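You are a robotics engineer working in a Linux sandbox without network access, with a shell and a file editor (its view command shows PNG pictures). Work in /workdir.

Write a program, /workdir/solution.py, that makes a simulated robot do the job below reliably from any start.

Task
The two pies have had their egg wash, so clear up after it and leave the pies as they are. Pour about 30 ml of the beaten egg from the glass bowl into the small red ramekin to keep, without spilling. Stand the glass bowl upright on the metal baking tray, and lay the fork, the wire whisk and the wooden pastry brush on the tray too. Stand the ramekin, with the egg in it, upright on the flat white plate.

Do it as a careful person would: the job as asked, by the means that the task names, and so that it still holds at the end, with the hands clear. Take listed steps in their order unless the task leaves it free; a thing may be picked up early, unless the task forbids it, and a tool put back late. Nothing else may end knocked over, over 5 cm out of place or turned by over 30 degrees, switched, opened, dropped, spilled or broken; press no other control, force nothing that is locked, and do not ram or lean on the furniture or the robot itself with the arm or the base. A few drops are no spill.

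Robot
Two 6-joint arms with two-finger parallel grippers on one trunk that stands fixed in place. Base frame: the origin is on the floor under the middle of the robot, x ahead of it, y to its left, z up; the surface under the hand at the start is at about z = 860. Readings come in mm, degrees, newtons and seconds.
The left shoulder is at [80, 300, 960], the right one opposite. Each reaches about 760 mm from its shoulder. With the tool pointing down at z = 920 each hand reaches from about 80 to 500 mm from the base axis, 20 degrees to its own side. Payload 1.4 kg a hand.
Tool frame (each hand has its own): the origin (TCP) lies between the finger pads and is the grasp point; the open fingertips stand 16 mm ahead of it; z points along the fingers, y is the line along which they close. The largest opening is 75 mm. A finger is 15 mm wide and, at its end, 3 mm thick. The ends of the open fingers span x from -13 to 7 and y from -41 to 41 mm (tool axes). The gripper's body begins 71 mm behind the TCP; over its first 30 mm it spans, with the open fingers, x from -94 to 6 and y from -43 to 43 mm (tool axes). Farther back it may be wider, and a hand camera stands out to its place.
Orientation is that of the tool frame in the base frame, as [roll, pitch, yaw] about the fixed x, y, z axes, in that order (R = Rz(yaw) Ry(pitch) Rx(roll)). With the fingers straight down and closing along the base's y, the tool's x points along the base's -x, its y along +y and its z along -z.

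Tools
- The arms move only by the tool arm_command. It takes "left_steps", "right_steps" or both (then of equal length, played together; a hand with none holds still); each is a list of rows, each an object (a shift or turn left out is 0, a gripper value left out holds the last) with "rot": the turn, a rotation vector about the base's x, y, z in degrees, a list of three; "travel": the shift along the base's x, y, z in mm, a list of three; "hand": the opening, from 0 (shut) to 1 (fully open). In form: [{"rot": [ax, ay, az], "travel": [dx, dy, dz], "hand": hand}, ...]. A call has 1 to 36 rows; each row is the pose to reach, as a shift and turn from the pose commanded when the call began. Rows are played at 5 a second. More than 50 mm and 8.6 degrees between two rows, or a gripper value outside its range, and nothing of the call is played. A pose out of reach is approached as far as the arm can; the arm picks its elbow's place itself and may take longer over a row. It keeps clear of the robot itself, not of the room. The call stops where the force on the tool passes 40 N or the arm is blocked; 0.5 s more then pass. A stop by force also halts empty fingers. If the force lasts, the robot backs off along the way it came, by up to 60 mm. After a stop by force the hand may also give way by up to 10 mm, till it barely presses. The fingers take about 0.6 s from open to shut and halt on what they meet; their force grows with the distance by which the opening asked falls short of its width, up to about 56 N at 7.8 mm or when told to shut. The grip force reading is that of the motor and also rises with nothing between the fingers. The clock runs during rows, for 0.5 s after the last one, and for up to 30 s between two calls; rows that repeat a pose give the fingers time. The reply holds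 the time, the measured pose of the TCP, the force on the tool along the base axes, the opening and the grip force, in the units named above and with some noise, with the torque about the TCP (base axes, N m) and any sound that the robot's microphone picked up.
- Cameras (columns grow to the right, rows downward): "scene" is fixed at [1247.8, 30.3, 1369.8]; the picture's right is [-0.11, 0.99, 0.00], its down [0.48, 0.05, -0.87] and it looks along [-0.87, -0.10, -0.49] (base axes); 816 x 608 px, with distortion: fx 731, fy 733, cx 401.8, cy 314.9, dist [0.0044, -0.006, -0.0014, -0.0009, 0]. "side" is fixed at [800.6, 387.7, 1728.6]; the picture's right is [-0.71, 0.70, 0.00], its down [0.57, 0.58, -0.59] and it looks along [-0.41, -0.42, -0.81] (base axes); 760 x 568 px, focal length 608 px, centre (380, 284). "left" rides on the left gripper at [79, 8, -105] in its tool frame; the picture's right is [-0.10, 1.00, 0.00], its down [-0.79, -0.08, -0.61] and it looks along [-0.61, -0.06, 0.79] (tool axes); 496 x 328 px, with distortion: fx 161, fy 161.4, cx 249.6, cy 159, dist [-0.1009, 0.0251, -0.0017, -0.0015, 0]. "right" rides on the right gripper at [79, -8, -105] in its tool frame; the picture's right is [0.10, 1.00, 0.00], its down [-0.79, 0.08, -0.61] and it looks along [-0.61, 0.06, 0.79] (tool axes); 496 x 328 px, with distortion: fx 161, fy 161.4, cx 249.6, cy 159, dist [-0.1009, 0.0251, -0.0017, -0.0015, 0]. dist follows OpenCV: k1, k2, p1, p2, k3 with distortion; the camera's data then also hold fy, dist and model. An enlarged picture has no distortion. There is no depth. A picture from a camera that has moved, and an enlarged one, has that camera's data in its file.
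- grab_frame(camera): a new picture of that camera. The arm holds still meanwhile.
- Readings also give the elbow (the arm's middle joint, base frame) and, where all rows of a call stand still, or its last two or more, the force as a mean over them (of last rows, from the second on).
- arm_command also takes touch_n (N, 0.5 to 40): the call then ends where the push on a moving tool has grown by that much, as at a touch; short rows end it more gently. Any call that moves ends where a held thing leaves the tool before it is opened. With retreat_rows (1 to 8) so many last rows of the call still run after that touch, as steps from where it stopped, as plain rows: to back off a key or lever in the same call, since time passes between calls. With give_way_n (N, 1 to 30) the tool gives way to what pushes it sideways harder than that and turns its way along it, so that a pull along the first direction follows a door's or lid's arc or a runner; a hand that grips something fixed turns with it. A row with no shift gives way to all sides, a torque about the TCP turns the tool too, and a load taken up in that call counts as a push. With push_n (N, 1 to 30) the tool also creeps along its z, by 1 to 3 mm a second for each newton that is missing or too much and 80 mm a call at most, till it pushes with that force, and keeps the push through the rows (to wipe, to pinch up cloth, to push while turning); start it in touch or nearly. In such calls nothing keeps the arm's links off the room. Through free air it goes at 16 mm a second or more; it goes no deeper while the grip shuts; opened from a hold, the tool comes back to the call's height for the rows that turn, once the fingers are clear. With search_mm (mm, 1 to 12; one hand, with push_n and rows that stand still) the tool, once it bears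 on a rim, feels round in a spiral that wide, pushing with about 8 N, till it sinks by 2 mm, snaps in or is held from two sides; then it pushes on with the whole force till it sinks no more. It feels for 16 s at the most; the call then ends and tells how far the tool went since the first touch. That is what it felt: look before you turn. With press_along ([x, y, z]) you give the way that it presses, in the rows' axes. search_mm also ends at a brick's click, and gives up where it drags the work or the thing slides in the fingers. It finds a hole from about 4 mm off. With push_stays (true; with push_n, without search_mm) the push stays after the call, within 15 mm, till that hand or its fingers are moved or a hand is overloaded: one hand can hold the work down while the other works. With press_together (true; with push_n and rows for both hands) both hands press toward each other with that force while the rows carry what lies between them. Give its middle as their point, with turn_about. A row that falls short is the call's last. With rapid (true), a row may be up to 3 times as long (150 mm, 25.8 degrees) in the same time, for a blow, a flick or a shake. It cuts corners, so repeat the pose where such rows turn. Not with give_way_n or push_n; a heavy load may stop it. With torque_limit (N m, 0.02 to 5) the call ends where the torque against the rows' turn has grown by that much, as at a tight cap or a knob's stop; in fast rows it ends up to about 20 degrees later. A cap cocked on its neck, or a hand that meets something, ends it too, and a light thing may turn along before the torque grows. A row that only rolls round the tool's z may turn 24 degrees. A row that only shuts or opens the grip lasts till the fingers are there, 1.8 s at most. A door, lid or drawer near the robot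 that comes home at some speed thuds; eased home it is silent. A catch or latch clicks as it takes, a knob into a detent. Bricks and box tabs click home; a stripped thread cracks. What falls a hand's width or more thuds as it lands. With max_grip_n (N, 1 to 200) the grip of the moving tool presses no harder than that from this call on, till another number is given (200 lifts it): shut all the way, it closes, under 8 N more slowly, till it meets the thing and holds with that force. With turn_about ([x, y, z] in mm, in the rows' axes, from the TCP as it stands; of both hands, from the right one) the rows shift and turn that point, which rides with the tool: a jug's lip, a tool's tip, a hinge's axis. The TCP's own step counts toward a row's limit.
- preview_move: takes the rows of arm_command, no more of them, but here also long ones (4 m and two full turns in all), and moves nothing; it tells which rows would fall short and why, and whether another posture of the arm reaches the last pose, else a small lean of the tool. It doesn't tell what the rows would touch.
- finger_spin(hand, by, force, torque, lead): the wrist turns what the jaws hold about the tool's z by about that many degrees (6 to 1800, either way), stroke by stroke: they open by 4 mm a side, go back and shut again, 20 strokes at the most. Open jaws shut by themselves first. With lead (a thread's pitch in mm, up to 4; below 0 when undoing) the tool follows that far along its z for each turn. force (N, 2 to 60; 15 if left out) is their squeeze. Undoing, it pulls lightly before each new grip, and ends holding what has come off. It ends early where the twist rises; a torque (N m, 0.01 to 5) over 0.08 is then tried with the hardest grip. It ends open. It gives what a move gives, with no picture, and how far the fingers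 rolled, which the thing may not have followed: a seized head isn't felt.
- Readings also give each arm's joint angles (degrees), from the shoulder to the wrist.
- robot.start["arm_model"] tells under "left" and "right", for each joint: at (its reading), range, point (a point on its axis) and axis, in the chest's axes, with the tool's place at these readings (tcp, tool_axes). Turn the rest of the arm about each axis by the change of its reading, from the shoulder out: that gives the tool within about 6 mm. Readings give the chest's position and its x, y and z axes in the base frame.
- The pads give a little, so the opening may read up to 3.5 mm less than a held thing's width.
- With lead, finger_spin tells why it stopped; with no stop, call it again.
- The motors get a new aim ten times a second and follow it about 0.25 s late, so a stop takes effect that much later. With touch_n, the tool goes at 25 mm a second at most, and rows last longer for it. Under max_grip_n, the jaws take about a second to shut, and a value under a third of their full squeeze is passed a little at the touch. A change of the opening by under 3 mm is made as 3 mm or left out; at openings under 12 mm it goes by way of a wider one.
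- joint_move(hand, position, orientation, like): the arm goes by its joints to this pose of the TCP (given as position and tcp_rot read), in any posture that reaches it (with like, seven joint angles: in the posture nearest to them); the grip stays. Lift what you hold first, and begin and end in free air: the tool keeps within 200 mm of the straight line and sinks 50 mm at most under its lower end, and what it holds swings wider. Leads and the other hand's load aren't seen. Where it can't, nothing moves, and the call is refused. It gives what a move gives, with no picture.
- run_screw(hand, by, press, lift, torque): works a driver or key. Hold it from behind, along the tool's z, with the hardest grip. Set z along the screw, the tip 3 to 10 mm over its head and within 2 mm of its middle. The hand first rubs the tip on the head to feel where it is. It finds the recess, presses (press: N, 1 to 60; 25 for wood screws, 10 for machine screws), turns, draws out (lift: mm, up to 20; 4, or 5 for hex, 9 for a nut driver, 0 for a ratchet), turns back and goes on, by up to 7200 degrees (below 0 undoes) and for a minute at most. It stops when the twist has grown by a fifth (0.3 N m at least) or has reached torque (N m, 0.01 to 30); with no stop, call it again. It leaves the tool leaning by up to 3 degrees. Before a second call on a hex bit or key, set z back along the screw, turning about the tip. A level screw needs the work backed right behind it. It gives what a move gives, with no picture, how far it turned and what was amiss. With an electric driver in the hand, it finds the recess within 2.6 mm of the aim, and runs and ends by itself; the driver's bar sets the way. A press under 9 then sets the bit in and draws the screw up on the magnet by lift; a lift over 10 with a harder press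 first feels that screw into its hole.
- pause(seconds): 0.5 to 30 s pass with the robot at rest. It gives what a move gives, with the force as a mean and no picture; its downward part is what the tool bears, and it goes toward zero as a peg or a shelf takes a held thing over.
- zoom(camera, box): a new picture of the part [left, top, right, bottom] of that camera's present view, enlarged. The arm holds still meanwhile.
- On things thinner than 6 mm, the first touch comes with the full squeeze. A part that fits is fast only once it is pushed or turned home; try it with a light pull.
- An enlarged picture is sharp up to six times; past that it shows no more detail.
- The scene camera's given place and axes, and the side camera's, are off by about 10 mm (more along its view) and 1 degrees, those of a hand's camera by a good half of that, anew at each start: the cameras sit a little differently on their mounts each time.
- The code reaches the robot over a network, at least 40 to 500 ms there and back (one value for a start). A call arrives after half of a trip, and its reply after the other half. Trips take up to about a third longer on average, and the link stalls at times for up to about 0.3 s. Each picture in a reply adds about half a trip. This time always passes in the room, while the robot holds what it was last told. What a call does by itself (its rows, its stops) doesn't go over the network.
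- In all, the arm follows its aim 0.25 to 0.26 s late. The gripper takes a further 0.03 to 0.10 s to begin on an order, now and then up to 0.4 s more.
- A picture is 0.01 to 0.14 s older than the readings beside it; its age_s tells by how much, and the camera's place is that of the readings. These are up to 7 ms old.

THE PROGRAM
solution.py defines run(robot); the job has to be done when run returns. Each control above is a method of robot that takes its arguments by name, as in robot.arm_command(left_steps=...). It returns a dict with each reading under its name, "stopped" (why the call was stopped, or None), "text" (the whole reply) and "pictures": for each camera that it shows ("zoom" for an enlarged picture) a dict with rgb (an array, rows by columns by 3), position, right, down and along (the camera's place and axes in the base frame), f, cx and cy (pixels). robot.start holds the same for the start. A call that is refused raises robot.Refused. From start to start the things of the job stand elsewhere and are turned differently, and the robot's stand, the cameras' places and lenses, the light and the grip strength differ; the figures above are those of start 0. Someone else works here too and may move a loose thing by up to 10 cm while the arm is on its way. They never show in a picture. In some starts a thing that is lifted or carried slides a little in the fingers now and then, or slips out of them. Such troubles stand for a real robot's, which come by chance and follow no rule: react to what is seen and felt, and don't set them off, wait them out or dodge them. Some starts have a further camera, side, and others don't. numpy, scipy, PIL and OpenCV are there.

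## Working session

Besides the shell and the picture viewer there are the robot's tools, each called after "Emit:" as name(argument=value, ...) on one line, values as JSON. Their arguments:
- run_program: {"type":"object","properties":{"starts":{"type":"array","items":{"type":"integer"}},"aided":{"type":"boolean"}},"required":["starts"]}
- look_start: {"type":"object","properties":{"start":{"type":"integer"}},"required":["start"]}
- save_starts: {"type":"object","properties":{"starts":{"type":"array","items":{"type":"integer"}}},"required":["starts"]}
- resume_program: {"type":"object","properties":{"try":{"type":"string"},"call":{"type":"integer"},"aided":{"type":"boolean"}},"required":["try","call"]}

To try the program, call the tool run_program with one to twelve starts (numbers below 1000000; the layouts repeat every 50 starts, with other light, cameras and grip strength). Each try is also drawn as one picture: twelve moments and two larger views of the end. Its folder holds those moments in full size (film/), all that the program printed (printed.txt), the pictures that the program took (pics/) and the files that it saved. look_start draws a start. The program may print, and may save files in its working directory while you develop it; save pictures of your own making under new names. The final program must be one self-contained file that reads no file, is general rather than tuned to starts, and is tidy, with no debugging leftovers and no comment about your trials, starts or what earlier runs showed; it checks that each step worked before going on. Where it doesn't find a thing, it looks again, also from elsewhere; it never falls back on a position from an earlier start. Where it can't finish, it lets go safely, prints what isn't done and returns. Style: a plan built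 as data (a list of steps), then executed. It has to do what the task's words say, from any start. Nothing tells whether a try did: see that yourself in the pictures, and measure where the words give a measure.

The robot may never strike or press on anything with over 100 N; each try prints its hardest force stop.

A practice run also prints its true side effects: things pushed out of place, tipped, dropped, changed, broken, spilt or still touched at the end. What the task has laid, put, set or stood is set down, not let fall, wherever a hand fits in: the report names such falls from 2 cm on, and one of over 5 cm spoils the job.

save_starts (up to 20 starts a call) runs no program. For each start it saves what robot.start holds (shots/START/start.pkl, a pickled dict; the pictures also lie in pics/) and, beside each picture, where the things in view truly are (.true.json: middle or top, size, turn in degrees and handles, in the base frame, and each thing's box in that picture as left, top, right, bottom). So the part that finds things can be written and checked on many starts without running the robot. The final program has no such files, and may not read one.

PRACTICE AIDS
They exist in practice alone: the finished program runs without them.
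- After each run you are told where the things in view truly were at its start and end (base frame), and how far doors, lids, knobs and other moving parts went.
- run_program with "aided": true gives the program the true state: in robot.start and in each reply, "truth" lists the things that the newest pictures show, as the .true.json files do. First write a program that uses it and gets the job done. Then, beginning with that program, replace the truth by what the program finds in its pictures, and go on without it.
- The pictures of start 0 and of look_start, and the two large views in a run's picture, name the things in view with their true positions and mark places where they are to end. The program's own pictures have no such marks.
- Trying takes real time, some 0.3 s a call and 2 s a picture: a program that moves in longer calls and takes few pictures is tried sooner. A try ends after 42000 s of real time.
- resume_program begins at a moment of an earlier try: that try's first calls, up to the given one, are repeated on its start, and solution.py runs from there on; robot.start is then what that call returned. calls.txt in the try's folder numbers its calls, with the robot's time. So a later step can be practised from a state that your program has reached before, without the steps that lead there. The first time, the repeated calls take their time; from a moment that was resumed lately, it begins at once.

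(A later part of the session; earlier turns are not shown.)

View /workdir/view/m.jpg

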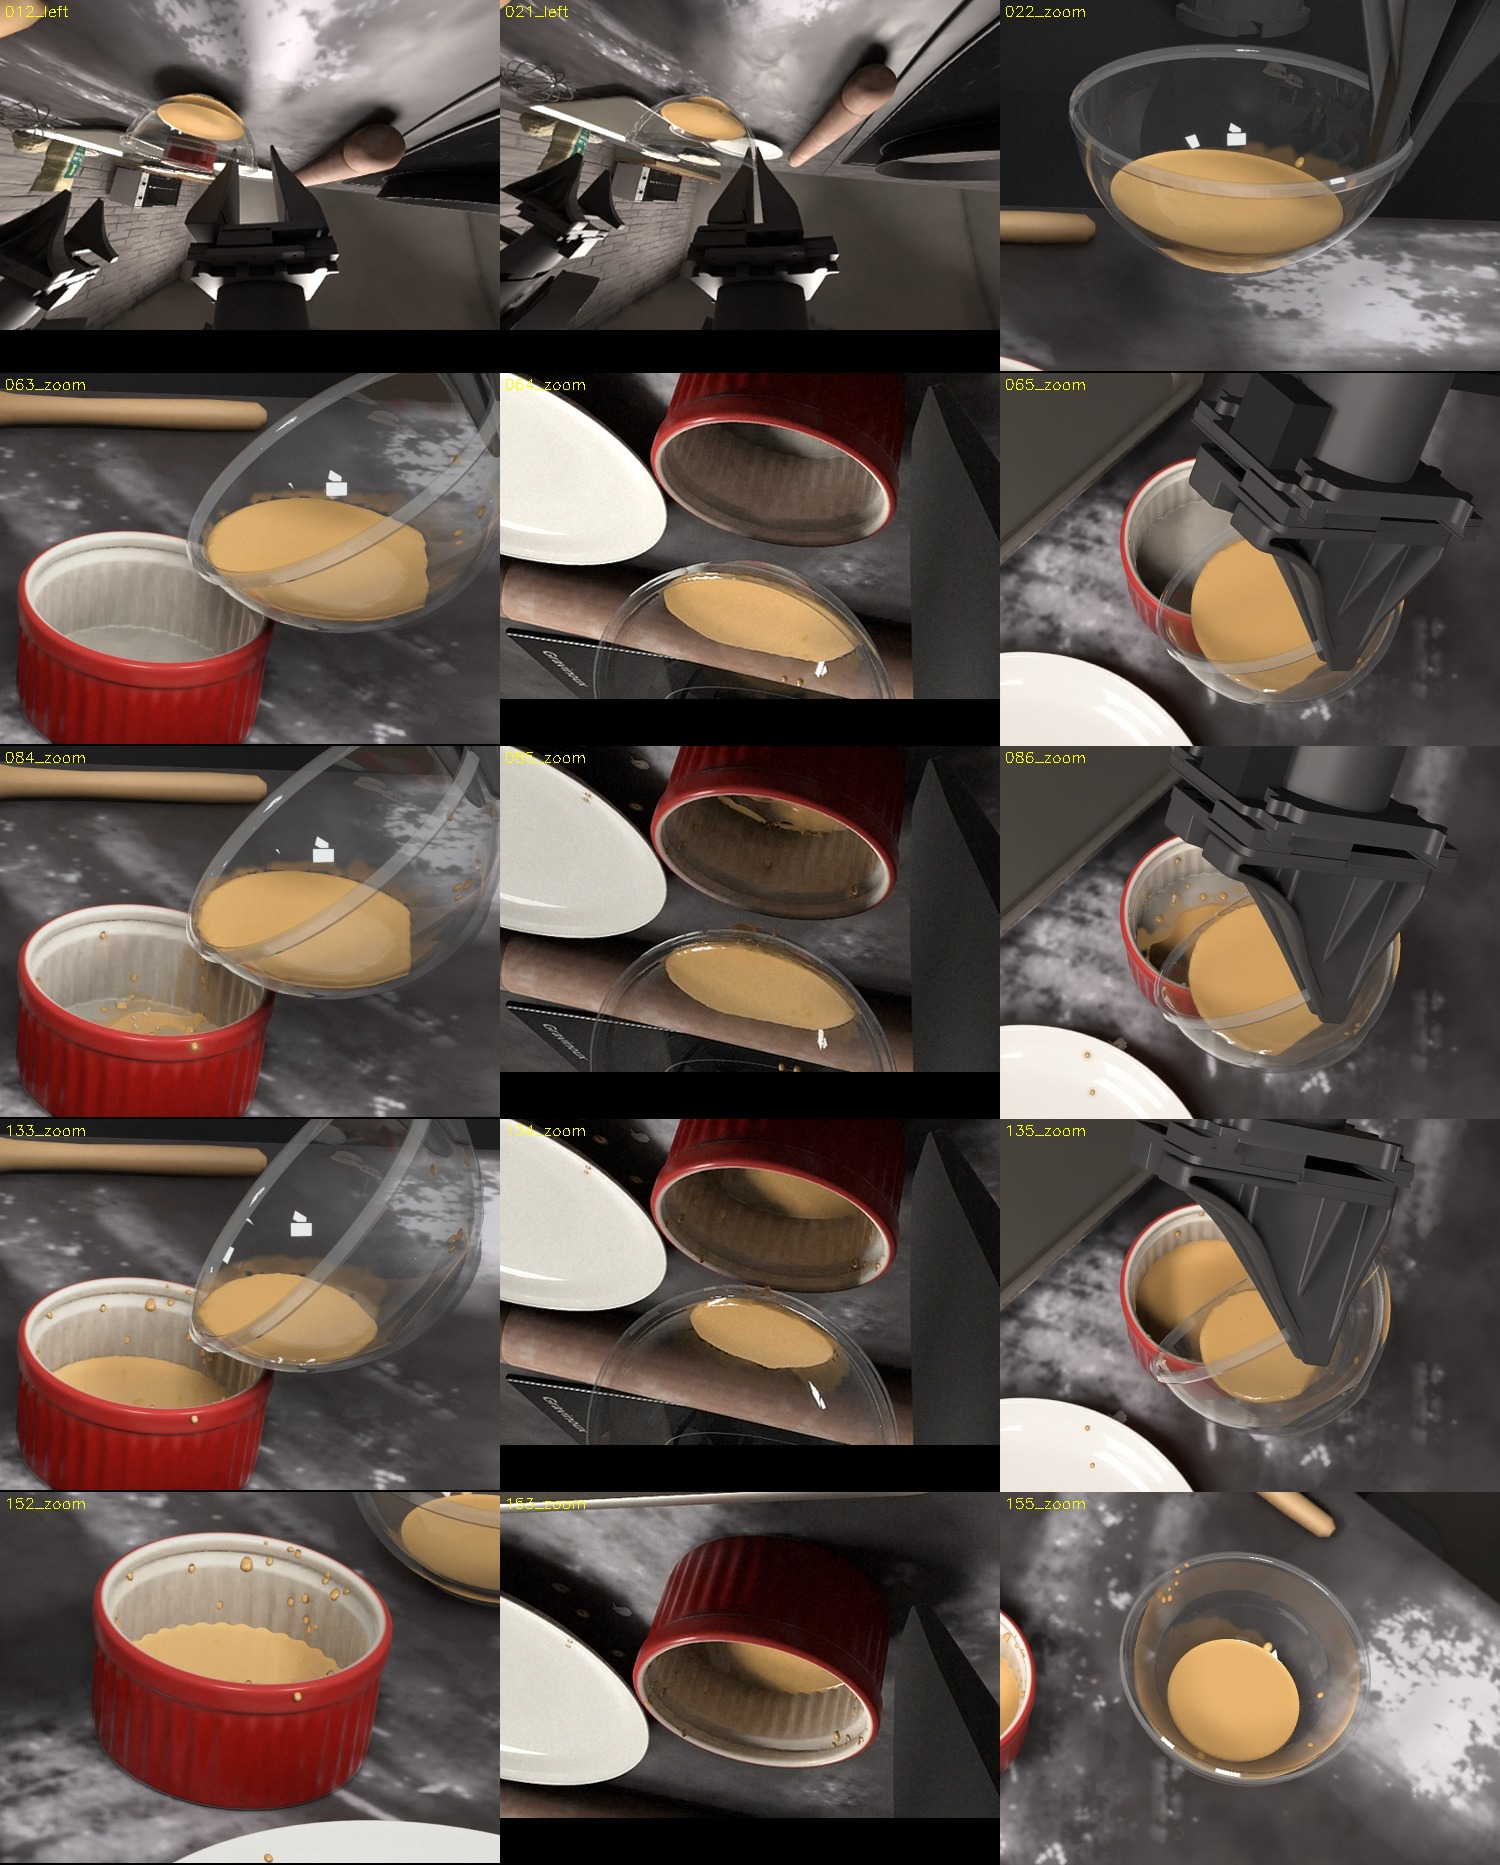

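```bash
cd /workdir && ls -la . src dev runs && cat dev/build.sh && cat src/p1_base.py
```

```text
.:
total 40
drwxr-xr-x  9 agent agent 4096 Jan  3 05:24 .
drwxr-xr-x 22 root  root  4096 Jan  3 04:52 ..
drwxr-xr-x  3 agent agent 4096 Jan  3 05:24 dev
drwxr-xr-x  2 agent agent 4096 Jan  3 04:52 pics
drwxr-xr-x 14 agent agent 4096 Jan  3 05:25 runs
drwxr-xr-x 57 agent agent 4096 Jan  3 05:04 shots
-rw-r--r--  1 agent agent  119 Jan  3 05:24 solution.py
drwxr-xr-x  2 agent agent 4096 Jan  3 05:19 src
drwxr-xr-x  3 agent agent 4096 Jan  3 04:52 start0
drwxr-xr-x  2 agent agent 4096 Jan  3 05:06 view

dev:
total 12192
drwxr-xr-x 3 agent agent     4096 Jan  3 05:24 .
drwxr-xr-x 9 agent agent     4096 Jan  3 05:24 ..
drwxr-xr-x 2 agent agent     4096 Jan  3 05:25 __pycache__
-rwxr-xr-x 1 agent agent      175 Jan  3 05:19 build.sh
-rw-r--r-- 1 agent agent      701 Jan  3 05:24 dv.py
-rw-r--r-- 1 agent agent     2510 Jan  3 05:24 exp_pour.py
-rw-r--r-- 1 agent agent     1036 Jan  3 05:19 exp_survey.py
-rw-r--r-- 1 agent agent     2053 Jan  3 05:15 fitmodel.py
-rw-r--r-- 1 agent agent     3022 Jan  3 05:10 gt.py
-rw-r--r-- 1 agent agent    75099 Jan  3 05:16 gtposes.pkl
-rw-r--r-- 1 agent agent     1887 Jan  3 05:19 harness.py
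-rw-r--r-- 1 agent agent     1720 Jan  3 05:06 kin.py
-rw-r--r-- 1 agent agent     3147 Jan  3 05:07 lib.py
-rw-r--r-- 1 agent agent 12288360 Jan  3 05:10 map.pkl
-rw-r--r-- 1 agent agent     2469 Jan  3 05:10 mkmap.py
-rw-r--r-- 1 agent agent      779 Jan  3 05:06 mont.py
-rw-r--r-- 1 agent agent      667 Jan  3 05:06 reach.py
-rw-r--r-- 1 agent agent      416 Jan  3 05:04 s2.py
-rw-r--r-- 1 agent agent    29184 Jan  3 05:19 sol.py
-rw-r--r-- 1 agent agent     1103 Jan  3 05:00 summ.py
-rw-r--r-- 1 agent agent     1884 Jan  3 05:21 test_calib.py
-rw-r--r-- 1 agent agent     1692 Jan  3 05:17 tips.py
-rw-r--r-- 1 agent agent     2278 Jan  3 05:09 vis.py

runs:
total 56
drwxr-xr-x 14 agent agent 4096 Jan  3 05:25 .
drwxr-xr-x  9 agent agent 4096 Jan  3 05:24 ..
drwxr-xr-x  4 agent agent 4096 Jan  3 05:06 004_start0
drwxr-xr-x  4 agent agent 4096 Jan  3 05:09 005_start0
drwxr-xr-x  4 agent agent 4096 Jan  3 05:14 006_start0
drwxr-xr-x  4 agent agent 4096 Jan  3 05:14 006_start1
drwxr-xr-x  4 agent agent 4096 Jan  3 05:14 006_start16
drwxr-xr-x  4 agent agent 4096 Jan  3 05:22 007_start0
drwxr-xr-x  4 agent agent 4096 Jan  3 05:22 007_start1
drwxr-xr-x  4 agent agent 4096 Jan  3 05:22 007_start16
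drwxr-xr-x  4 agent agent 4096 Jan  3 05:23 007_start24
drwxr-xr-x  4 agent agent 4096 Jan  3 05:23 007_start41
drwxr-xr-x  4 agent agent 4096 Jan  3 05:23 007_start8
drwxr-xr-x  4 agent agent 4096 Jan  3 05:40 008_start0

src:
total 40
drwxr-xr-x 2 agent agent  4096 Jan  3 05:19 .
drwxr-xr-x 9 agent agent  4096 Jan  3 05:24 ..
-rw-r--r-- 1 agent agent 12167 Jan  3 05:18 p1_base.py
-rw-r--r-- 1 agent agent  7852 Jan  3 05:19 p2_arm.py
-rw-r--r-- 1 agent agent  9161 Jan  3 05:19 p3_calib.py
#!/usr/bin/env bash
cd /workdir/src; python3 - <<'P'
import glob
open('/workdir/dev/sol.py','w').write('\n\n'.join(open(f).read() for f in sorted(glob.glob('p[0-9]*.py'))))
P
"""Clear up after an egg wash.

Pours 30 ml of egg from the glass bowl into the ramekin, puts bowl, fork, whisk and brush on the
baking tray and stands the ramekin on the plate. Lengths are in mm, angles in degrees, and poses
are 4 x 4 matrices in the base frame.
"""
import copy
from dataclasses import dataclass

import cv2
import numpy as np
from scipy import ndimage, optimize
from scipy.spatial.transform import Rotation

TABLE_Z = 860.0
UP = np.array([0.0, 0.0, 1.0])


class Failure(Exception):
    """A step did not work."""


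# ---------------------------------------------------------------------------------------------
# Poses
# ---------------------------------------------------------------------------------------------

def shift(x=0.0, y=0.0, z=0.0):
    x, y, z = np.broadcast_arrays(x, y, z)
    T = np.tile(np.eye(4), x.shape + (1, 1))
    T[..., 0, 3], T[..., 1, 3], T[..., 2, 3] = x, y, z
    return T


def turn(axis, degrees):
    a = np.radians(degrees)
    i, j = {"x": (1, 2), "y": (2, 0), "z": (0, 1)}[axis]
    T = np.tile(np.eye(4), np.shape(a) + (1, 1))
    T[..., i, i] = T[..., j, j] = np.cos(a)
    T[..., j, i], T[..., i, j] = np.sin(a), -np.sin(a)
    return T


def twist(six):
    """The pose of a shift (first three values) and a rotation vector (last three)."""
    six = np.array(six, float)
    T = shift(six[..., 0], six[..., 1], six[..., 2])
    T[..., :3, :3] = Rotation.from_rotvec(six[..., 3:], degrees=True).as_matrix()
    return T


def inverse(T):
    return np.linalg.inv(T)


def place(T):
    return T[..., :3, 3]


def apply(T, points):
    points = np.asarray(points, float)
    if points.ndim == 1:
        return T[..., :3, :3] @ points + place(T)
    return points @ np.swapaxes(T[..., :3, :3], -1, -2) + place(T)[..., None, :]


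def difference(A, B):
    """The shift and the rotation vector, in base axes, that lead from pose A to pose B."""
    rotation = Rotation.from_matrix(B[:3, :3] @ A[:3, :3].T)
    return np.r_[place(B) - place(A), rotation.as_rotvec(degrees=True)]


def nudged(T, six):
    """Pose T after a shift and a turn about its own origin, both in base axes."""
    moved = twist(six)
    moved[..., :3, :3] = moved[..., :3, :3] @ T[:3, :3]
    moved[..., :3, 3] += place(T)
    return moved


def straight(A, B, stride, swing):
    """Poses on the straight way from A to B, at most stride mm and swing degrees apart."""
    six = difference(A, B)
    count = int(np.ceil(max(length(six[:3]) / stride, length(six[3:]) / swing, 1)))
    return list(nudged(A, np.outer(np.arange(1, count + 1) / count, six)))


def length(v):
    return np.linalg.norm(v, axis=-1)


def unit(v):
    return v / np.maximum(length(v), 1e-9)[..., None]


def heading(v):
    return np.degrees(np.arctan2(v[..., 1], v[..., 0]))


def lean(T):
    """How far the z axis of a pose is from the vertical."""
    return np.degrees(np.arccos(np.clip(T[..., 2, 2], -1, 1)))


def ring(radius, z, count=72):
    a = np.arange(count) * 2 * np.pi / count
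    return np.c_[radius * np.cos(a), radius * np.sin(a), np.full(count, z)]


def combinations(*values):
    """Flat arrays that together run through every combination of the given values."""
    return [a.ravel().astype(float) for a in np.meshgrid(*values, indexing="ij")]


# ---------------------------------------------------------------------------------------------
# Pictures
# ---------------------------------------------------------------------------------------------

class View:
    """A picture with its lens and the pose of its camera."""

    def __init__(self, picture):
        self.rgb = np.ascontiguousarray(picture["rgb"])
        self.size = np.array(self.rgb.shape[1::-1])
        self.focal = np.array([picture["f"], picture.get("fy", picture["f"])], float)
        self.centre = np.array([picture["cx"], picture["cy"]], float)
        self.dist = np.array(picture.get("dist", np.zeros(5)), float)
        axes = np.array([picture["right"], picture["down"], picture["along"]]).T
        self.pose = shift(*picture["position"])
        self.pose[:3, :3] = Rotation.from_matrix(axes).as_matrix()
        self.clear = np.ones(self.rgb.shape[:2], np.uint8)

    def at(self, pose):
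        moved = copy.copy(self)
        moved.pose = pose
        return moved

    def project(self, points):
        local = (np.asarray(points, float) - place(self.pose)) @ self.pose[:3, :3]
        depth = np.maximum(local[..., 2], 1e-3)
        x, y = np.clip(local[..., 0] / depth, -20, 20), np.clip(local[..., 1] / depth, -20, 20)
        if self.dist.any():
            k1, k2, p1, p2, k3 = self.dist
            r2 = np.minimum(x * x + y * y, 5)
            gain = 1 + r2 * (k1 + r2 * (k2 + r2 * k3))
            x, y = (x * gain + 2 * p1 * x * y + p2 * (r2 + 2 * x * x),
                    y * gain + 2 * p2 * x * y + p1 * (r2 + 2 * y * y))
        return np.stack([x, y], -1) * self.focal + self.centre

    def local_rays(self, pixels):
        flat = ((np.asarray(pixels, float) - self.centre) / self.focal).reshape(-1, 1, 2)
        flat = cv2.undistortPointsIter(flat, np.eye(3), self.dist, None, None, (3, 30, 1e-8))
        return unit(np.c_[flat[:, 0], np.ones(len(flat))])

    def on_level(self, pixels, z):
        """Where the rays of the pixels meet the level plane at height z."""
        rays = self.local_rays(pixels) @ self.pose[:3, :3].T
        return place(self.pose) + rays * ((z - self.pose[2, 3]) / np.minimum(rays[:, 2], -1e-3))[:, None]

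    def sample(self, image, pixels):
        """Values of an image of this view's size at the pixels, 0 outside of it."""
        flat = np.clip(pixels, -9, 9999).astype(np.float32).reshape(-1, 2)
        padded = np.pad(flat, ((0, 1024 - len(flat) % 1024), (0, 0))).reshape(-1, 1024, 2)
        values = cv2.remap(image, padded, None, cv2.INTER_LINEAR)
        values = values.reshape((-1,) + image.shape[2:])[:len(flat)]
        return values.reshape(pixels.shape[:-1] + image.shape[2:])

    def shows(self, pixels):
        inside = ((pixels >= 1) & (pixels <= self.size - 2)).all(-1)
        return inside & (self.sample(self.clear, pixels) > 0)

    def hide(self, points):
        """Mark what lies behind the convex body of these points as not seen."""
        ahead = (points - place(self.pose)) @ self.pose[:3, 2] > 5
        if ahead.sum() > 2:
            outline = cv2.convexHull(np.round(self.project(points[ahead])).astype(np.int32))
            cv2.fillConvexPoly(self.clear, outline, 0)

    def log_grey(self):
        return np.log(self.rgb.astype(np.float32).mean(2) + 8)


class Grid:
    """A level raster over the counter: rows run along x, columns along y."""

    def __init__(self, low, high, step):
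        self.low, self.step = np.array(low, float), step
        axes = [np.arange(low[i], high[i], step) for i in (0, 1)]
        self.xy = np.stack(np.meshgrid(*axes, indexing="ij"), -1)

    def points(self, z):
        return np.dstack([self.xy, np.full(self.xy.shape[:2], z)])

    def position(self, cell):
        return self.low + np.asarray(cell) * self.step


def blur(image, sigma):
    return cv2.GaussianBlur(np.asarray(image, np.float32), (0, 0), sigma)


# ---------------------------------------------------------------------------------------------
# Arms
# ---------------------------------------------------------------------------------------------

SHOULDER_OFFSET, UPPER_ARM, FOREARM, FOREARM_RISE, WRIST_LINK = 20.0, 264.0, 245.0, 60.0, 74.0
WRIST_TO_TOOL = shift(166.3, 0, -43.9) @ turn("y", 90)
FINGERS_DOWN = turn("y", 180)
FULL_OPENING = 75.0
FINGER_LEAD = 16.0

# A calibration holds joint offsets, the sag of joints 2 to 5 per N m, and the misplacement of the
# arm's base and of its camera.
OFFSETS, SAG, BASE, MOUNT = slice(0, 6), slice(6, 10), slice(10, 16), slice(16, 22)
USUAL_CALIBRATION = np.r_[0, -0.5, 0, 2, 0, 0, 0.07, 0.15, 0.3, 0.7, 8, 0, 0, 0, -0.6, 0, [0] * 6]
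CALIBRATION_SPREAD = np.r_[1, 1, 1, 2, 2, 2, 0.06, 0.1, 0.3, 0.4, 9, 9, 7, 0.6, 0.6, 0.6, [6] * 3, [0.5] * 3]


class Linkage:
    """The kinematics of one arm."""

    def __init__(self, model, chest):
        moving = length(np.array(model["axis"], float)) > 0.5
        self.limits = np.array(model["range"], float)[moving]
        self.sense = np.sign(model["axis"][0][2])
        self.base = np.array([*model["point"][0][:2], model["point"][1][2]]) + np.round(chest, -1)

    def frames(self, q):
        """Poses of the six links and of the tool at the joint angles q."""
        steps = [shift(*self.base) @ turn("z", self.sense * q[..., 0]),
                 shift(SHOULDER_OFFSET) @ turn("y", q[..., 1]),
                 shift(z=UPPER_ARM) @ turn("y", q[..., 2] - 90),
                 shift(FOREARM, 0, FOREARM_RISE) @ turn("y", q[..., 3]),
                 shift(WRIST_LINK) @ turn("z", self.sense * (90 - q[..., 4])),
                 turn("x", self.sense * q[..., 5]), WRIST_TO_TOOL]
        frames = steps[:1]
        for step in steps[1:]:
            frames.append(frames[-1] @ step)
        return frames

    def tool(self, q):
        return self.frames(q)[-1]

    def angles(self, T):
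        """Joint angles for tool poses, and how many degrees they keep from the nearest limit."""
        wrist = T @ inverse(WRIST_TO_TOOL)
        swing = heading(place(wrist) - self.base)
        local = turn("z", -swing) @ shift(*-self.base) @ wrist
        pitch = np.arctan2(-local[..., 2, 0], local[..., 0, 0])
        yaw = np.degrees(np.arcsin(np.clip(local[..., 1, 0], -1, 1)))
        roll = np.degrees(np.arctan2(-local[..., 1, 2], local[..., 1, 1]))
        out = local[..., 0, 3] - SHOULDER_OFFSET - WRIST_LINK * np.cos(pitch)
        high = local[..., 2, 3] + WRIST_LINK * np.sin(pitch)
        forearm = np.hypot(FOREARM, FOREARM_RISE)
        cosine = (out ** 2 + high ** 2 - UPPER_ARM ** 2 - forearm ** 2) / (2 * UPPER_ARM * forearm)
        bend = np.arccos(np.clip(cosine, -1, 1))
        shoulder = np.degrees(np.arctan2(out, high)
                              - np.arctan2(forearm * np.sin(bend), UPPER_ARM + forearm * np.cos(bend)))
        elbow = np.degrees(bend + np.arctan2(FOREARM_RISE, FOREARM))
        q = np.stack([self.sense * swing, shoulder, elbow, np.degrees(pitch) - shoulder - elbow + 90,
                      90 - self.sense * yaw, self.sense * roll], -1)
        spare = np.minimum(q - self.limits[:, 0], self.limits[:, 1] - q).min(-1)
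        return q, np.minimum(spare, np.where(cosine < 1, np.degrees(bend) / 2 - 4, -4 - 50 * (cosine - 1)))

    def weight_torques(self, q):
        """Roughly what the arm's own weight puts on joints 2 to 5, in N m."""
        f = self.frames(q)
        masses = [(1.5, (place(f[1]) + place(f[2])) / 2), (1.0, (place(f[2]) + place(f[3])) / 2),
                  (0.45, apply(f[4], [0, 0, 40])), (1.1, apply(f[4], [58, 0, 0]))]
        axes = [f[1][..., :3, 1]] * 3 + [-self.sense * f[4][..., :3, 2]]
        levers = [sum(kg * (at - place(f[j + 1])) for kg, at in masses[j:]) for j in range(4)]
        return np.stack([9.81e-3 * (m[..., 0] * a[..., 1] - m[..., 1] * a[..., 0])
                         for m, a in zip(levers, axes)], -1)

    def joint_errors(self, q, calibration):
        errors = np.zeros(q.shape) + calibration[OFFSETS]
        errors[..., 1:5] += calibration[SAG] * self.weight_torques(q)
        return errors

    def base_error(self, calibration):
        return shift(*self.base) @ twist(calibration[BASE]) @ shift(*-self.base)

    def true_tool(self, q, calibration):
        """Where the tool truly is while the motors read q."""
        return self.base_error(calibration) @ self.tool(q + self.joint_errors(q, calibration))

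    def motor_angles(self, T, calibration):
        """The motor angles that truly bring the tool to T, and their room to the limits."""
        q, spare = self.angles(inverse(self.base_error(calibration)) @ T)
        q = q - self.joint_errors(q - calibration[OFFSETS], calibration)
        stretch = (q[..., 2] - np.degrees(np.arctan2(FOREARM_RISE, FOREARM))) / 2 - 4
        room = np.minimum(np.minimum(q - self.limits[:, 0], self.limits[:, 1] - q).min(-1), stretch)
        return q, np.minimum(room, spare + 3)
```

```bash
cd /workdir && cat src/p2_arm.py && cat src/p3_calib.py
```

```text
def finger_points(opening, side):
    """Corners of one finger in the tool frame."""
    corners = np.array([[6, 0, 16], [6, 3, 16], [-3, 0, 14], [-14, 0, 2], [-38, 0, -37], [-62, 0, -70],
                        [6, 0, -70], [6, 25, -49], [6, 26, -70], [-62, 26, -70]], float)
    return (corners + [0, opening / 2, 0]) * [1, side, 1]


PALM_POINTS = np.array(combinations([-94, 9], [-64, 64], [-66, -99])).T


class Arm:
    """One arm with its gripper and camera. Poses are true poses unless called aims or readings."""

    def __init__(self, robot, name):
        self.robot, self.name = robot, name
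        self.linkage = Linkage(robot.start["arm_model"][name], robot.start["chest position"])
        self.side = np.sign(self.linkage.base[1])
        self.calibration = USUAL_CALIBRATION.copy()
        self.read(robot.start)
        self.aim = self.reading
        self.trim = np.zeros(6)
        self.lens = View(robot.start["pictures"][name])
        self.mount = inverse(self.reading) @ self.lens.pose

    def read(self, reply):
        self.reading = shift(*reply[self.name + "_position"])
        self.reading[:3, :3] = Rotation.from_euler("xyz", reply[self.name + "_tcp_rot"], degrees=True).as_matrix()
        self.opening = reply[self.name + "_opening"]

    @property
    def pose(self):
        return self.true_pose(self.reading)

    @property
    def goal(self):
        """The pose that the arm was last sent to."""
        return self.true_pose(nudged(self.aim, -self.trim))

    def true_pose(self, reading):
        return self.linkage.true_tool(self.linkage.angles(reading)[0], self.calibration)

    def room(self, poses):
        """Degrees left to the nearest joint limit at the poses; below zero they are out of reach."""
        return self.linkage.motor_angles(np.asarray(poses), self.calibration)[1]

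    def facing(self, x, y, z, pitch, roll=0.0, tilt=0.0):
        """Tool poses that lean away from the arm's base by pitch."""
        swing = np.degrees(np.arctan2(y - self.linkage.base[1], x - self.linkage.base[0]))
        return (shift(x, y, z) @ turn("z", swing) @ turn("y", -pitch) @ turn("z", roll) @ turn("x", tilt)
                @ FINGERS_DOWN)

    def play(self, aims, opening=None, **options):
        """Send the motors through the aims. Returns whether they went all the way."""
        for first in range(0, len(aims), 36):
            part = aims[first:first + 36]
            steps = [difference(self.aim, aim) for aim in part]
            grip = {} if opening is None else {"hand": float(np.clip(opening / FULL_OPENING, 0, 1))}
            rows = [{"travel": step[:3].tolist(), "rot": step[3:].tolist(), **grip} for step in steps]
            reply = self.robot.arm_command(**{self.name + "_steps": rows}, **options)
            self.read(reply)
            self.aim = part[-1]
            if reply["stopped"] or "out of reach" in reply["text"]:
                self.aim, self.trim = self.reading, np.zeros(6)
                return False
        return True

    def follow(self, poses, speed=30.0, spin=6.5, keep_trim=False, **options):
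        """Glide along closely spaced poses, easing in and out; speed and spin are per row."""
        way = [nudged(self.aim, -self.trim)]
        way += list(self.linkage.tool(self.linkage.motor_angles(np.array(poses), self.calibration)[0]))
        legs = [difference(a, b) for a, b in zip(way, way[1:])]
        marks = np.cumsum([0] + [max(length(leg[:3]) / speed, length(leg[3:]) / spin, 1e-6) for leg in legs])
        count = int(np.ceil(marks[-1])) + (3 if marks[-1] > 1 else 1)
        pace = np.minimum(1, np.minimum(np.arange(count) + 1, count - np.arange(count)) / 4)
        shares = np.cumsum(pace) / pace.sum()
        aims = []
        for share, index in zip(shares, np.interp(shares * marks[-1], marks, np.arange(len(marks)))):
            leg = min(int(index), len(legs) - 1)
            aim = nudged(way[leg], legs[leg] * (index - leg))
            aims.append(nudged(aim, self.trim * (1 if keep_trim else 1 - share)))
        self.trim = self.trim * keep_trim
        return self.play(aims, **options)

    def line(self, goal, speed=30.0, spin=6.5, **options):
        return self.follow(straight(self.goal, goal, 20, 5), speed, spin, **options)

    def joint_way(self, start, goal):
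        """Poses between two poses when all joints turn evenly."""
        ends = self.linkage.motor_angles(np.array([start, goal]), self.calibration)[0]
        count = int(np.abs(ends[1] - ends[0]).max() / 3) + 2
        return list(self.linkage.true_tool(np.linspace(*ends, count)[1:], self.calibration))

    def settle(self, tolerance=1.2, tries=4):
        """Aim off by what the joints' friction and sag hold the tool back."""
        wanted = nudged(self.aim, -self.trim)
        for _ in range(tries):
            miss = difference(self.reading, wanted)
            if length(miss[:3]) < tolerance and length(miss[3:]) < 0.8:
                return
            self.trim = np.clip(self.trim + 0.8 * miss, [-18] * 3 + [-3] * 3, [18] * 3 + [3] * 3)
            if not self.play([nudged(wanted, self.trim)] * 2):
                return

    def grip(self, opening, **options):
        self.play([self.aim] * 3, opening, **options)

    def camera_mount(self, calibration=None):
        error = (self.calibration if calibration is None else calibration)[MOUNT]
        return nudged(self.mount, error)

    def camera(self, tool):
        """The hand camera as it would stand with the tool at this pose."""
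        return self.lens.at(tool @ self.camera_mount())

    def look(self, points=None):
        """A picture of the hand camera, enlarged to the given points if there are any."""
        view = take_picture(self.robot, self.name, self.camera(self.pose), points)
        view.angles = self.linkage.angles(view.pose @ inverse(self.mount))[0]
        self.locate(view)
        return view

    def locate(self, view, play=0.0):
        view.tool = self.linkage.true_tool(view.angles + play, self.calibration)
        view.pose = view.tool @ self.camera_mount()
        view.clear[:] = 1
        for part in (finger_points(self.opening, -1), finger_points(self.opening, 1), PALM_POINTS):
            view.hide(apply(view.tool, part))
        rim = int(view.focal[0] / 80) * 2 + 1
        view.clear = cv2.erode(view.clear, np.ones((rim, rim), np.uint8))


def take_picture(robot, camera, lens, points):
    if points is None:
        return View(robot.grab_frame(camera=camera)["pictures"][camera])
    pixels = np.clip(lens.project(points), 0, lens.size)
    low, high = pixels.min(0), pixels.max(0)
    half = lens.size / 2 * np.clip(((high - low) / lens.size).max(), 1 / 6, 1)
    middle = np.clip((low + high) / 2, half, lens.size - half)
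    box = [int(round(value)) for value in (*(middle - half), *(middle + half))]
    return View(robot.zoom(camera=camera, box=box)["pictures"]["zoom"])


class SceneCamera:
    """The fixed camera."""

    def __init__(self, robot, arms):
        self.robot, self.arms = robot, arms
        self.lens = View(robot.start["pictures"]["scene"])
        self.given_pose = self.lens.pose

    def look(self, points=None):
        view = take_picture(self.robot, "scene", self.lens, points).at(self.lens.pose)
        cube = np.array(combinations(*[[-1, 1]] * 3)).T
        for arm in self.arms:
            for part in (finger_points(arm.opening, -1), finger_points(arm.opening, 1), PALM_POINTS):
                view.hide((apply(arm.pose, part)[:, None] + 3 * cube).reshape(-1, 3))
            frames = arm.linkage.frames(arm.linkage.angles(arm.reading)[0])
            chain = [place(frame) for frame in frames[1:5]] + [apply(arm.pose, [-44, 0, -110])]
            for link in zip(chain, chain[1:]):
                view.hide((np.array(link)[:, None] + 36 * cube).reshape(-1, 3))
        return view
# ---------------------------------------------------------------------------------------------
# Calibration: the specks on the counter tie all cameras and both arms to one frame
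# ---------------------------------------------------------------------------------------------

def finger_outline():
    """Pairs of points just inside and just outside the outline of the open fingers."""
    inside, outside = [], []
    for side in (-1, 1):
        edges = [([6, 39.8, 15], [6, 45.3, -11], [0, 1, 0]), ([6, 45.3, -11], [6, 61.3, -48], [0, 1, 0]),
                 ([3, 37.5, 15], [-13, 37.5, 3], [0, -1, 0]), ([-13, 37.5, 3], [-33, 37.5, -30], [0, -1, 0]),
                 ([5.5, 38.5, 16], [5.5, 39.5, 16], [0.8, 0, 0.6])]
        for start, end, outward in edges:
            points = np.linspace(start, end, 10)
            inside.append((points - 0.9 * np.array(outward)) * [1, side, 1])
            outside.append((points + 0.9 * np.array(outward)) * [1, side, 1])
    return np.vstack(inside), np.vstack(outside)


def find_fingertips(arm, views):
    """The point between the fingertips in the camera's frame, from pictures with open fingers.

    The fingers are the one dark thing that stands still while the background changes."""
    mean = np.mean([view.log_grey() for view in views], 0)
    camera = arm.lens.at(arm.mount)
    inside, outside = finger_outline()
    best = np.zeros(3)
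    for step, count, sigma in ((2.0, 11, 1.5), (0.5, 6, 0.6), (0.15, 4, 0.5)):
        shifts = best + np.array(combinations(*[step * np.arange(-count, count + 1)] * 3)).T
        dark, light = (camera.sample(blur(mean, sigma), camera.project(points - shifts[:, None]))
                       for points in (inside, outside))
        best = shifts[(light - dark).mean(1).argmax()]
    return apply(inverse(arm.mount), [5, 0, FINGER_LEAD] - best)


def counter_texture(view, grid):
    """The counter's fine texture as seen from above, and the size of a pixel on it."""
    points = grid.points(TABLE_Z)
    pixels = view.project(points)
    offset = points - place(view.pose)
    grain = length(offset) * np.maximum(offset @ view.pose[:3, 2], 1) / (view.pose[2, 3] - TABLE_Z) / view.focal[0]
    colour = view.sample(blur(view.rgb, 1.5), pixels) + 12
    plain = (colour.min(-1) > 0.72 * colour.max(-1)).astype(np.uint8)
    usable = view.shows(pixels) & (grain < 4.5) & (cv2.erode(plain, np.ones((3, 3), np.uint8)) > 0)
    grey = view.sample(blur(view.log_grey(), 0.3 + view.focal[0] * grid.step / 3000), pixels) * usable
    fine, coarse = (blur(grey, sigma) / np.maximum(blur(usable, sigma), 1e-3) for sigma in (1, 4))
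    return (fine - coarse) * usable, np.where(blur(usable, 4) > 0.85, grain, np.inf)


def peak_of(scores):
    """Place (to a fraction of a cell), height and lead over the runner-up of the highest score."""
    i, j = np.unravel_index(scores.argmax(), scores.shape)
    if min(i, j) == 0 or i == len(scores) - 1 or j == scores.shape[1] - 1:
        return np.array([i, j], float), 0.0, 0.0
    rest = scores.copy()
    rest[max(i - 3, 0):i + 4, max(j - 3, 0):j + 4] = 0
    fractions = [(a - c) / min(2 * (a - 2 * b + c), -1e-9)
                 for a, b, c in (scores[i - 1:i + 2, j], scores[i, j - 1:j + 2])]
    return np.add((i, j), fractions), scores[i, j], scores[i, j] - rest.max()


def match_specks(views, sources, targets, step, reach):
    """Find patches of the source views again in the target views.

    Returns for each match the two views' indices and the two rays in their cameras' frames."""
    grid = Grid((200, -600), (900, 600), step)
    textures, grains = zip(*(counter_texture(view, grid) for view in views))
    finest = np.min([grains[i] for i in sources], 0)
    half, edge = 10, 10 + int(reach / step)
    padded = [np.pad(texture, edge) for texture in textures]
    pairs, cells = [], []
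    for a in sources:
        eligible = (np.isfinite(grains[a]) & (grains[a] <= 1.15 * finest)).astype(np.uint8)
        corners = cv2.goodFeaturesToTrack(np.tanh(textures[a] * 5), 45, 0.03, 8, mask=eligible, blockSize=9)
        for j, i in [] if corners is None else corners[:, 0].astype(int):
            patch = padded[a][i + edge - half:i + edge + half + 1, j + edge - half:j + edge + half + 1]
            for b in (b for b in targets if b != a and np.isfinite(grains[b][i, j])):
                window = padded[b][i:i + 2 * edge + 1, j:j + 2 * edge + 1]
                cell, height, lead = peak_of(cv2.matchTemplate(window, patch, cv2.TM_CCOEFF_NORMED))
                if height > 0.7 and lead > 0.08:
                    pairs.append((a, b))
                    cells.append(((i, j), cell + (i, j) - edge + half))
    pairs = np.reshape(pairs, (-1, 2)).astype(int)
    spots = np.dstack([grid.position(np.reshape(cells, (-1, 2, 2))), np.full(pairs.shape, TABLE_Z)])
    rays = np.zeros(spots.shape)
    for index in np.unique(pairs):
        rays[pairs == index] = views[index].local_rays(views[index].project(spots[pairs == index]))
    return pairs, rays


class Survey:
    """Bundle adjustment of both arms' calibrations and the scene camera's pose."""

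    PLAY = np.array([0.1, 0.1, 0.1, 0.22, 0.22, 0.22])

    def __init__(self, arms, hand_views, scene, scene_views):
        self.arms, self.hand_views, self.scene = arms, hand_views, scene
        self.views = [view for views in hand_views for view in views] + scene_views
        self.hand_count = len(self.views) - len(scene_views)
        self.fingertips = [find_fingertips(arm, views) for arm, views in zip(arms, hand_views)]
        self.splits = np.cumsum([len(USUAL_CALIBRATION) + 6 * len(views) for views in hand_views])
        self.unknowns = np.zeros(self.splits[-1] + 6)

    def unpack(self, unknowns):
        """Each arm's calibration and the play of its joints in each picture; the scene camera's pose."""
        *blocks, scene = np.split(unknowns, self.splits)
        count = len(USUAL_CALIBRATION)
        arms = [(USUAL_CALIBRATION + block[:count] * CALIBRATION_SPREAD, block[count:].reshape(-1, 6) * self.PLAY)
                for block in blocks]
        return arms, nudged(self.scene.given_pose, scene * [14, 14, 14, 1, 1, 1])

    def misfits(self, unknowns, pairs, rays):
        """How far matched specks fall apart on the counter, and the fingertips from where they show."""
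        arms, scene_pose = self.unpack(unknowns)
        poses, tips = [], []
        for arm, views, seen, (calibration, play) in zip(self.arms, self.hand_views, self.fingertips, arms):
            mount = arm.camera_mount(calibration)
            poses.extend(arm.linkage.true_tool(np.array([view.angles for view in views]) + play, calibration) @ mount)
            tips.extend(apply(mount, seen) - [5, 0, FINGER_LEAD])
        poses = np.array(poses + [scene_pose] * (len(self.views) - self.hand_count))[pairs]
        along = np.einsum("mkij,mkj->mki", poses[..., :3, :3], rays)
        spots = poses[..., :2, 3] + along[..., :2] * (TABLE_Z - poses[..., 2:3, 3]) / along[..., 2:]
        return spots[:, 0] - spots[:, 1], np.array(tips)

    def adjust(self, pairs, rays, tolerances):
        """Reweighted Gauss-Newton steps that trust ever closer matches. Returns which ones agree."""
        for tolerance in tolerances:
            gaps = length(self.misfits(self.unknowns, pairs, rays)[0])
            weights = 1 / (1 + (gaps / tolerance) ** 2) / max(tolerance, 1)

            def residuals(unknowns):
                specks, tips = self.misfits(unknowns, pairs, rays)
                return np.r_[(specks * weights[:, None]).ravel(), tips / 0.5, unknowns]

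            now = residuals(self.unknowns)
            slopes = np.array([residuals(self.unknowns + 1e-4 * step) - now
                               for step in np.eye(len(self.unknowns))]) / 1e-4
            self.unknowns -= np.linalg.solve(slopes @ slopes.T, slopes @ now)
        arms, self.scene.lens.pose = self.unpack(self.unknowns)
        for arm, views, (calibration, plays) in zip(self.arms, self.hand_views, arms):
            arm.calibration = calibration
            for view, play in zip(views, plays):
                arm.locate(view, play)
        for view in self.views[self.hand_count:]:
            view.pose = self.scene.lens.pose
        return length(self.misfits(self.unknowns, pairs, rays)[0]) < 1.5

    def solve(self):
        """Calibrate. Returns for each picture how many of its specks agree with other pictures."""
        hands, everything = range(self.hand_count), range(len(self.views))
        self.adjust(np.zeros((0, 2), int), np.zeros((0, 2, 3)), [1])
        self.adjust(*match_specks(self.views, hands, hands, 2.2, 55), [30, 15, 8, 4, 2])
        near = match_specks(self.views, hands, hands, 1.6, 14)
        far = match_specks(self.views, hands, everything[self.hand_count:], 2.2, 130)
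        self.adjust(*near, [5, 2, 1])
        self.adjust(*(np.concatenate(both) for both in zip(near, far)), [60, 30, 15, 8, 4, 2, 1])
        pairs, rays = match_specks(self.views, hands, everything, 1.25, 8)
        agree = self.adjust(pairs, rays, [2, 1, 0.7, 0.7])
        return np.bincount(pairs[agree].ravel(), minlength=len(self.views))
```

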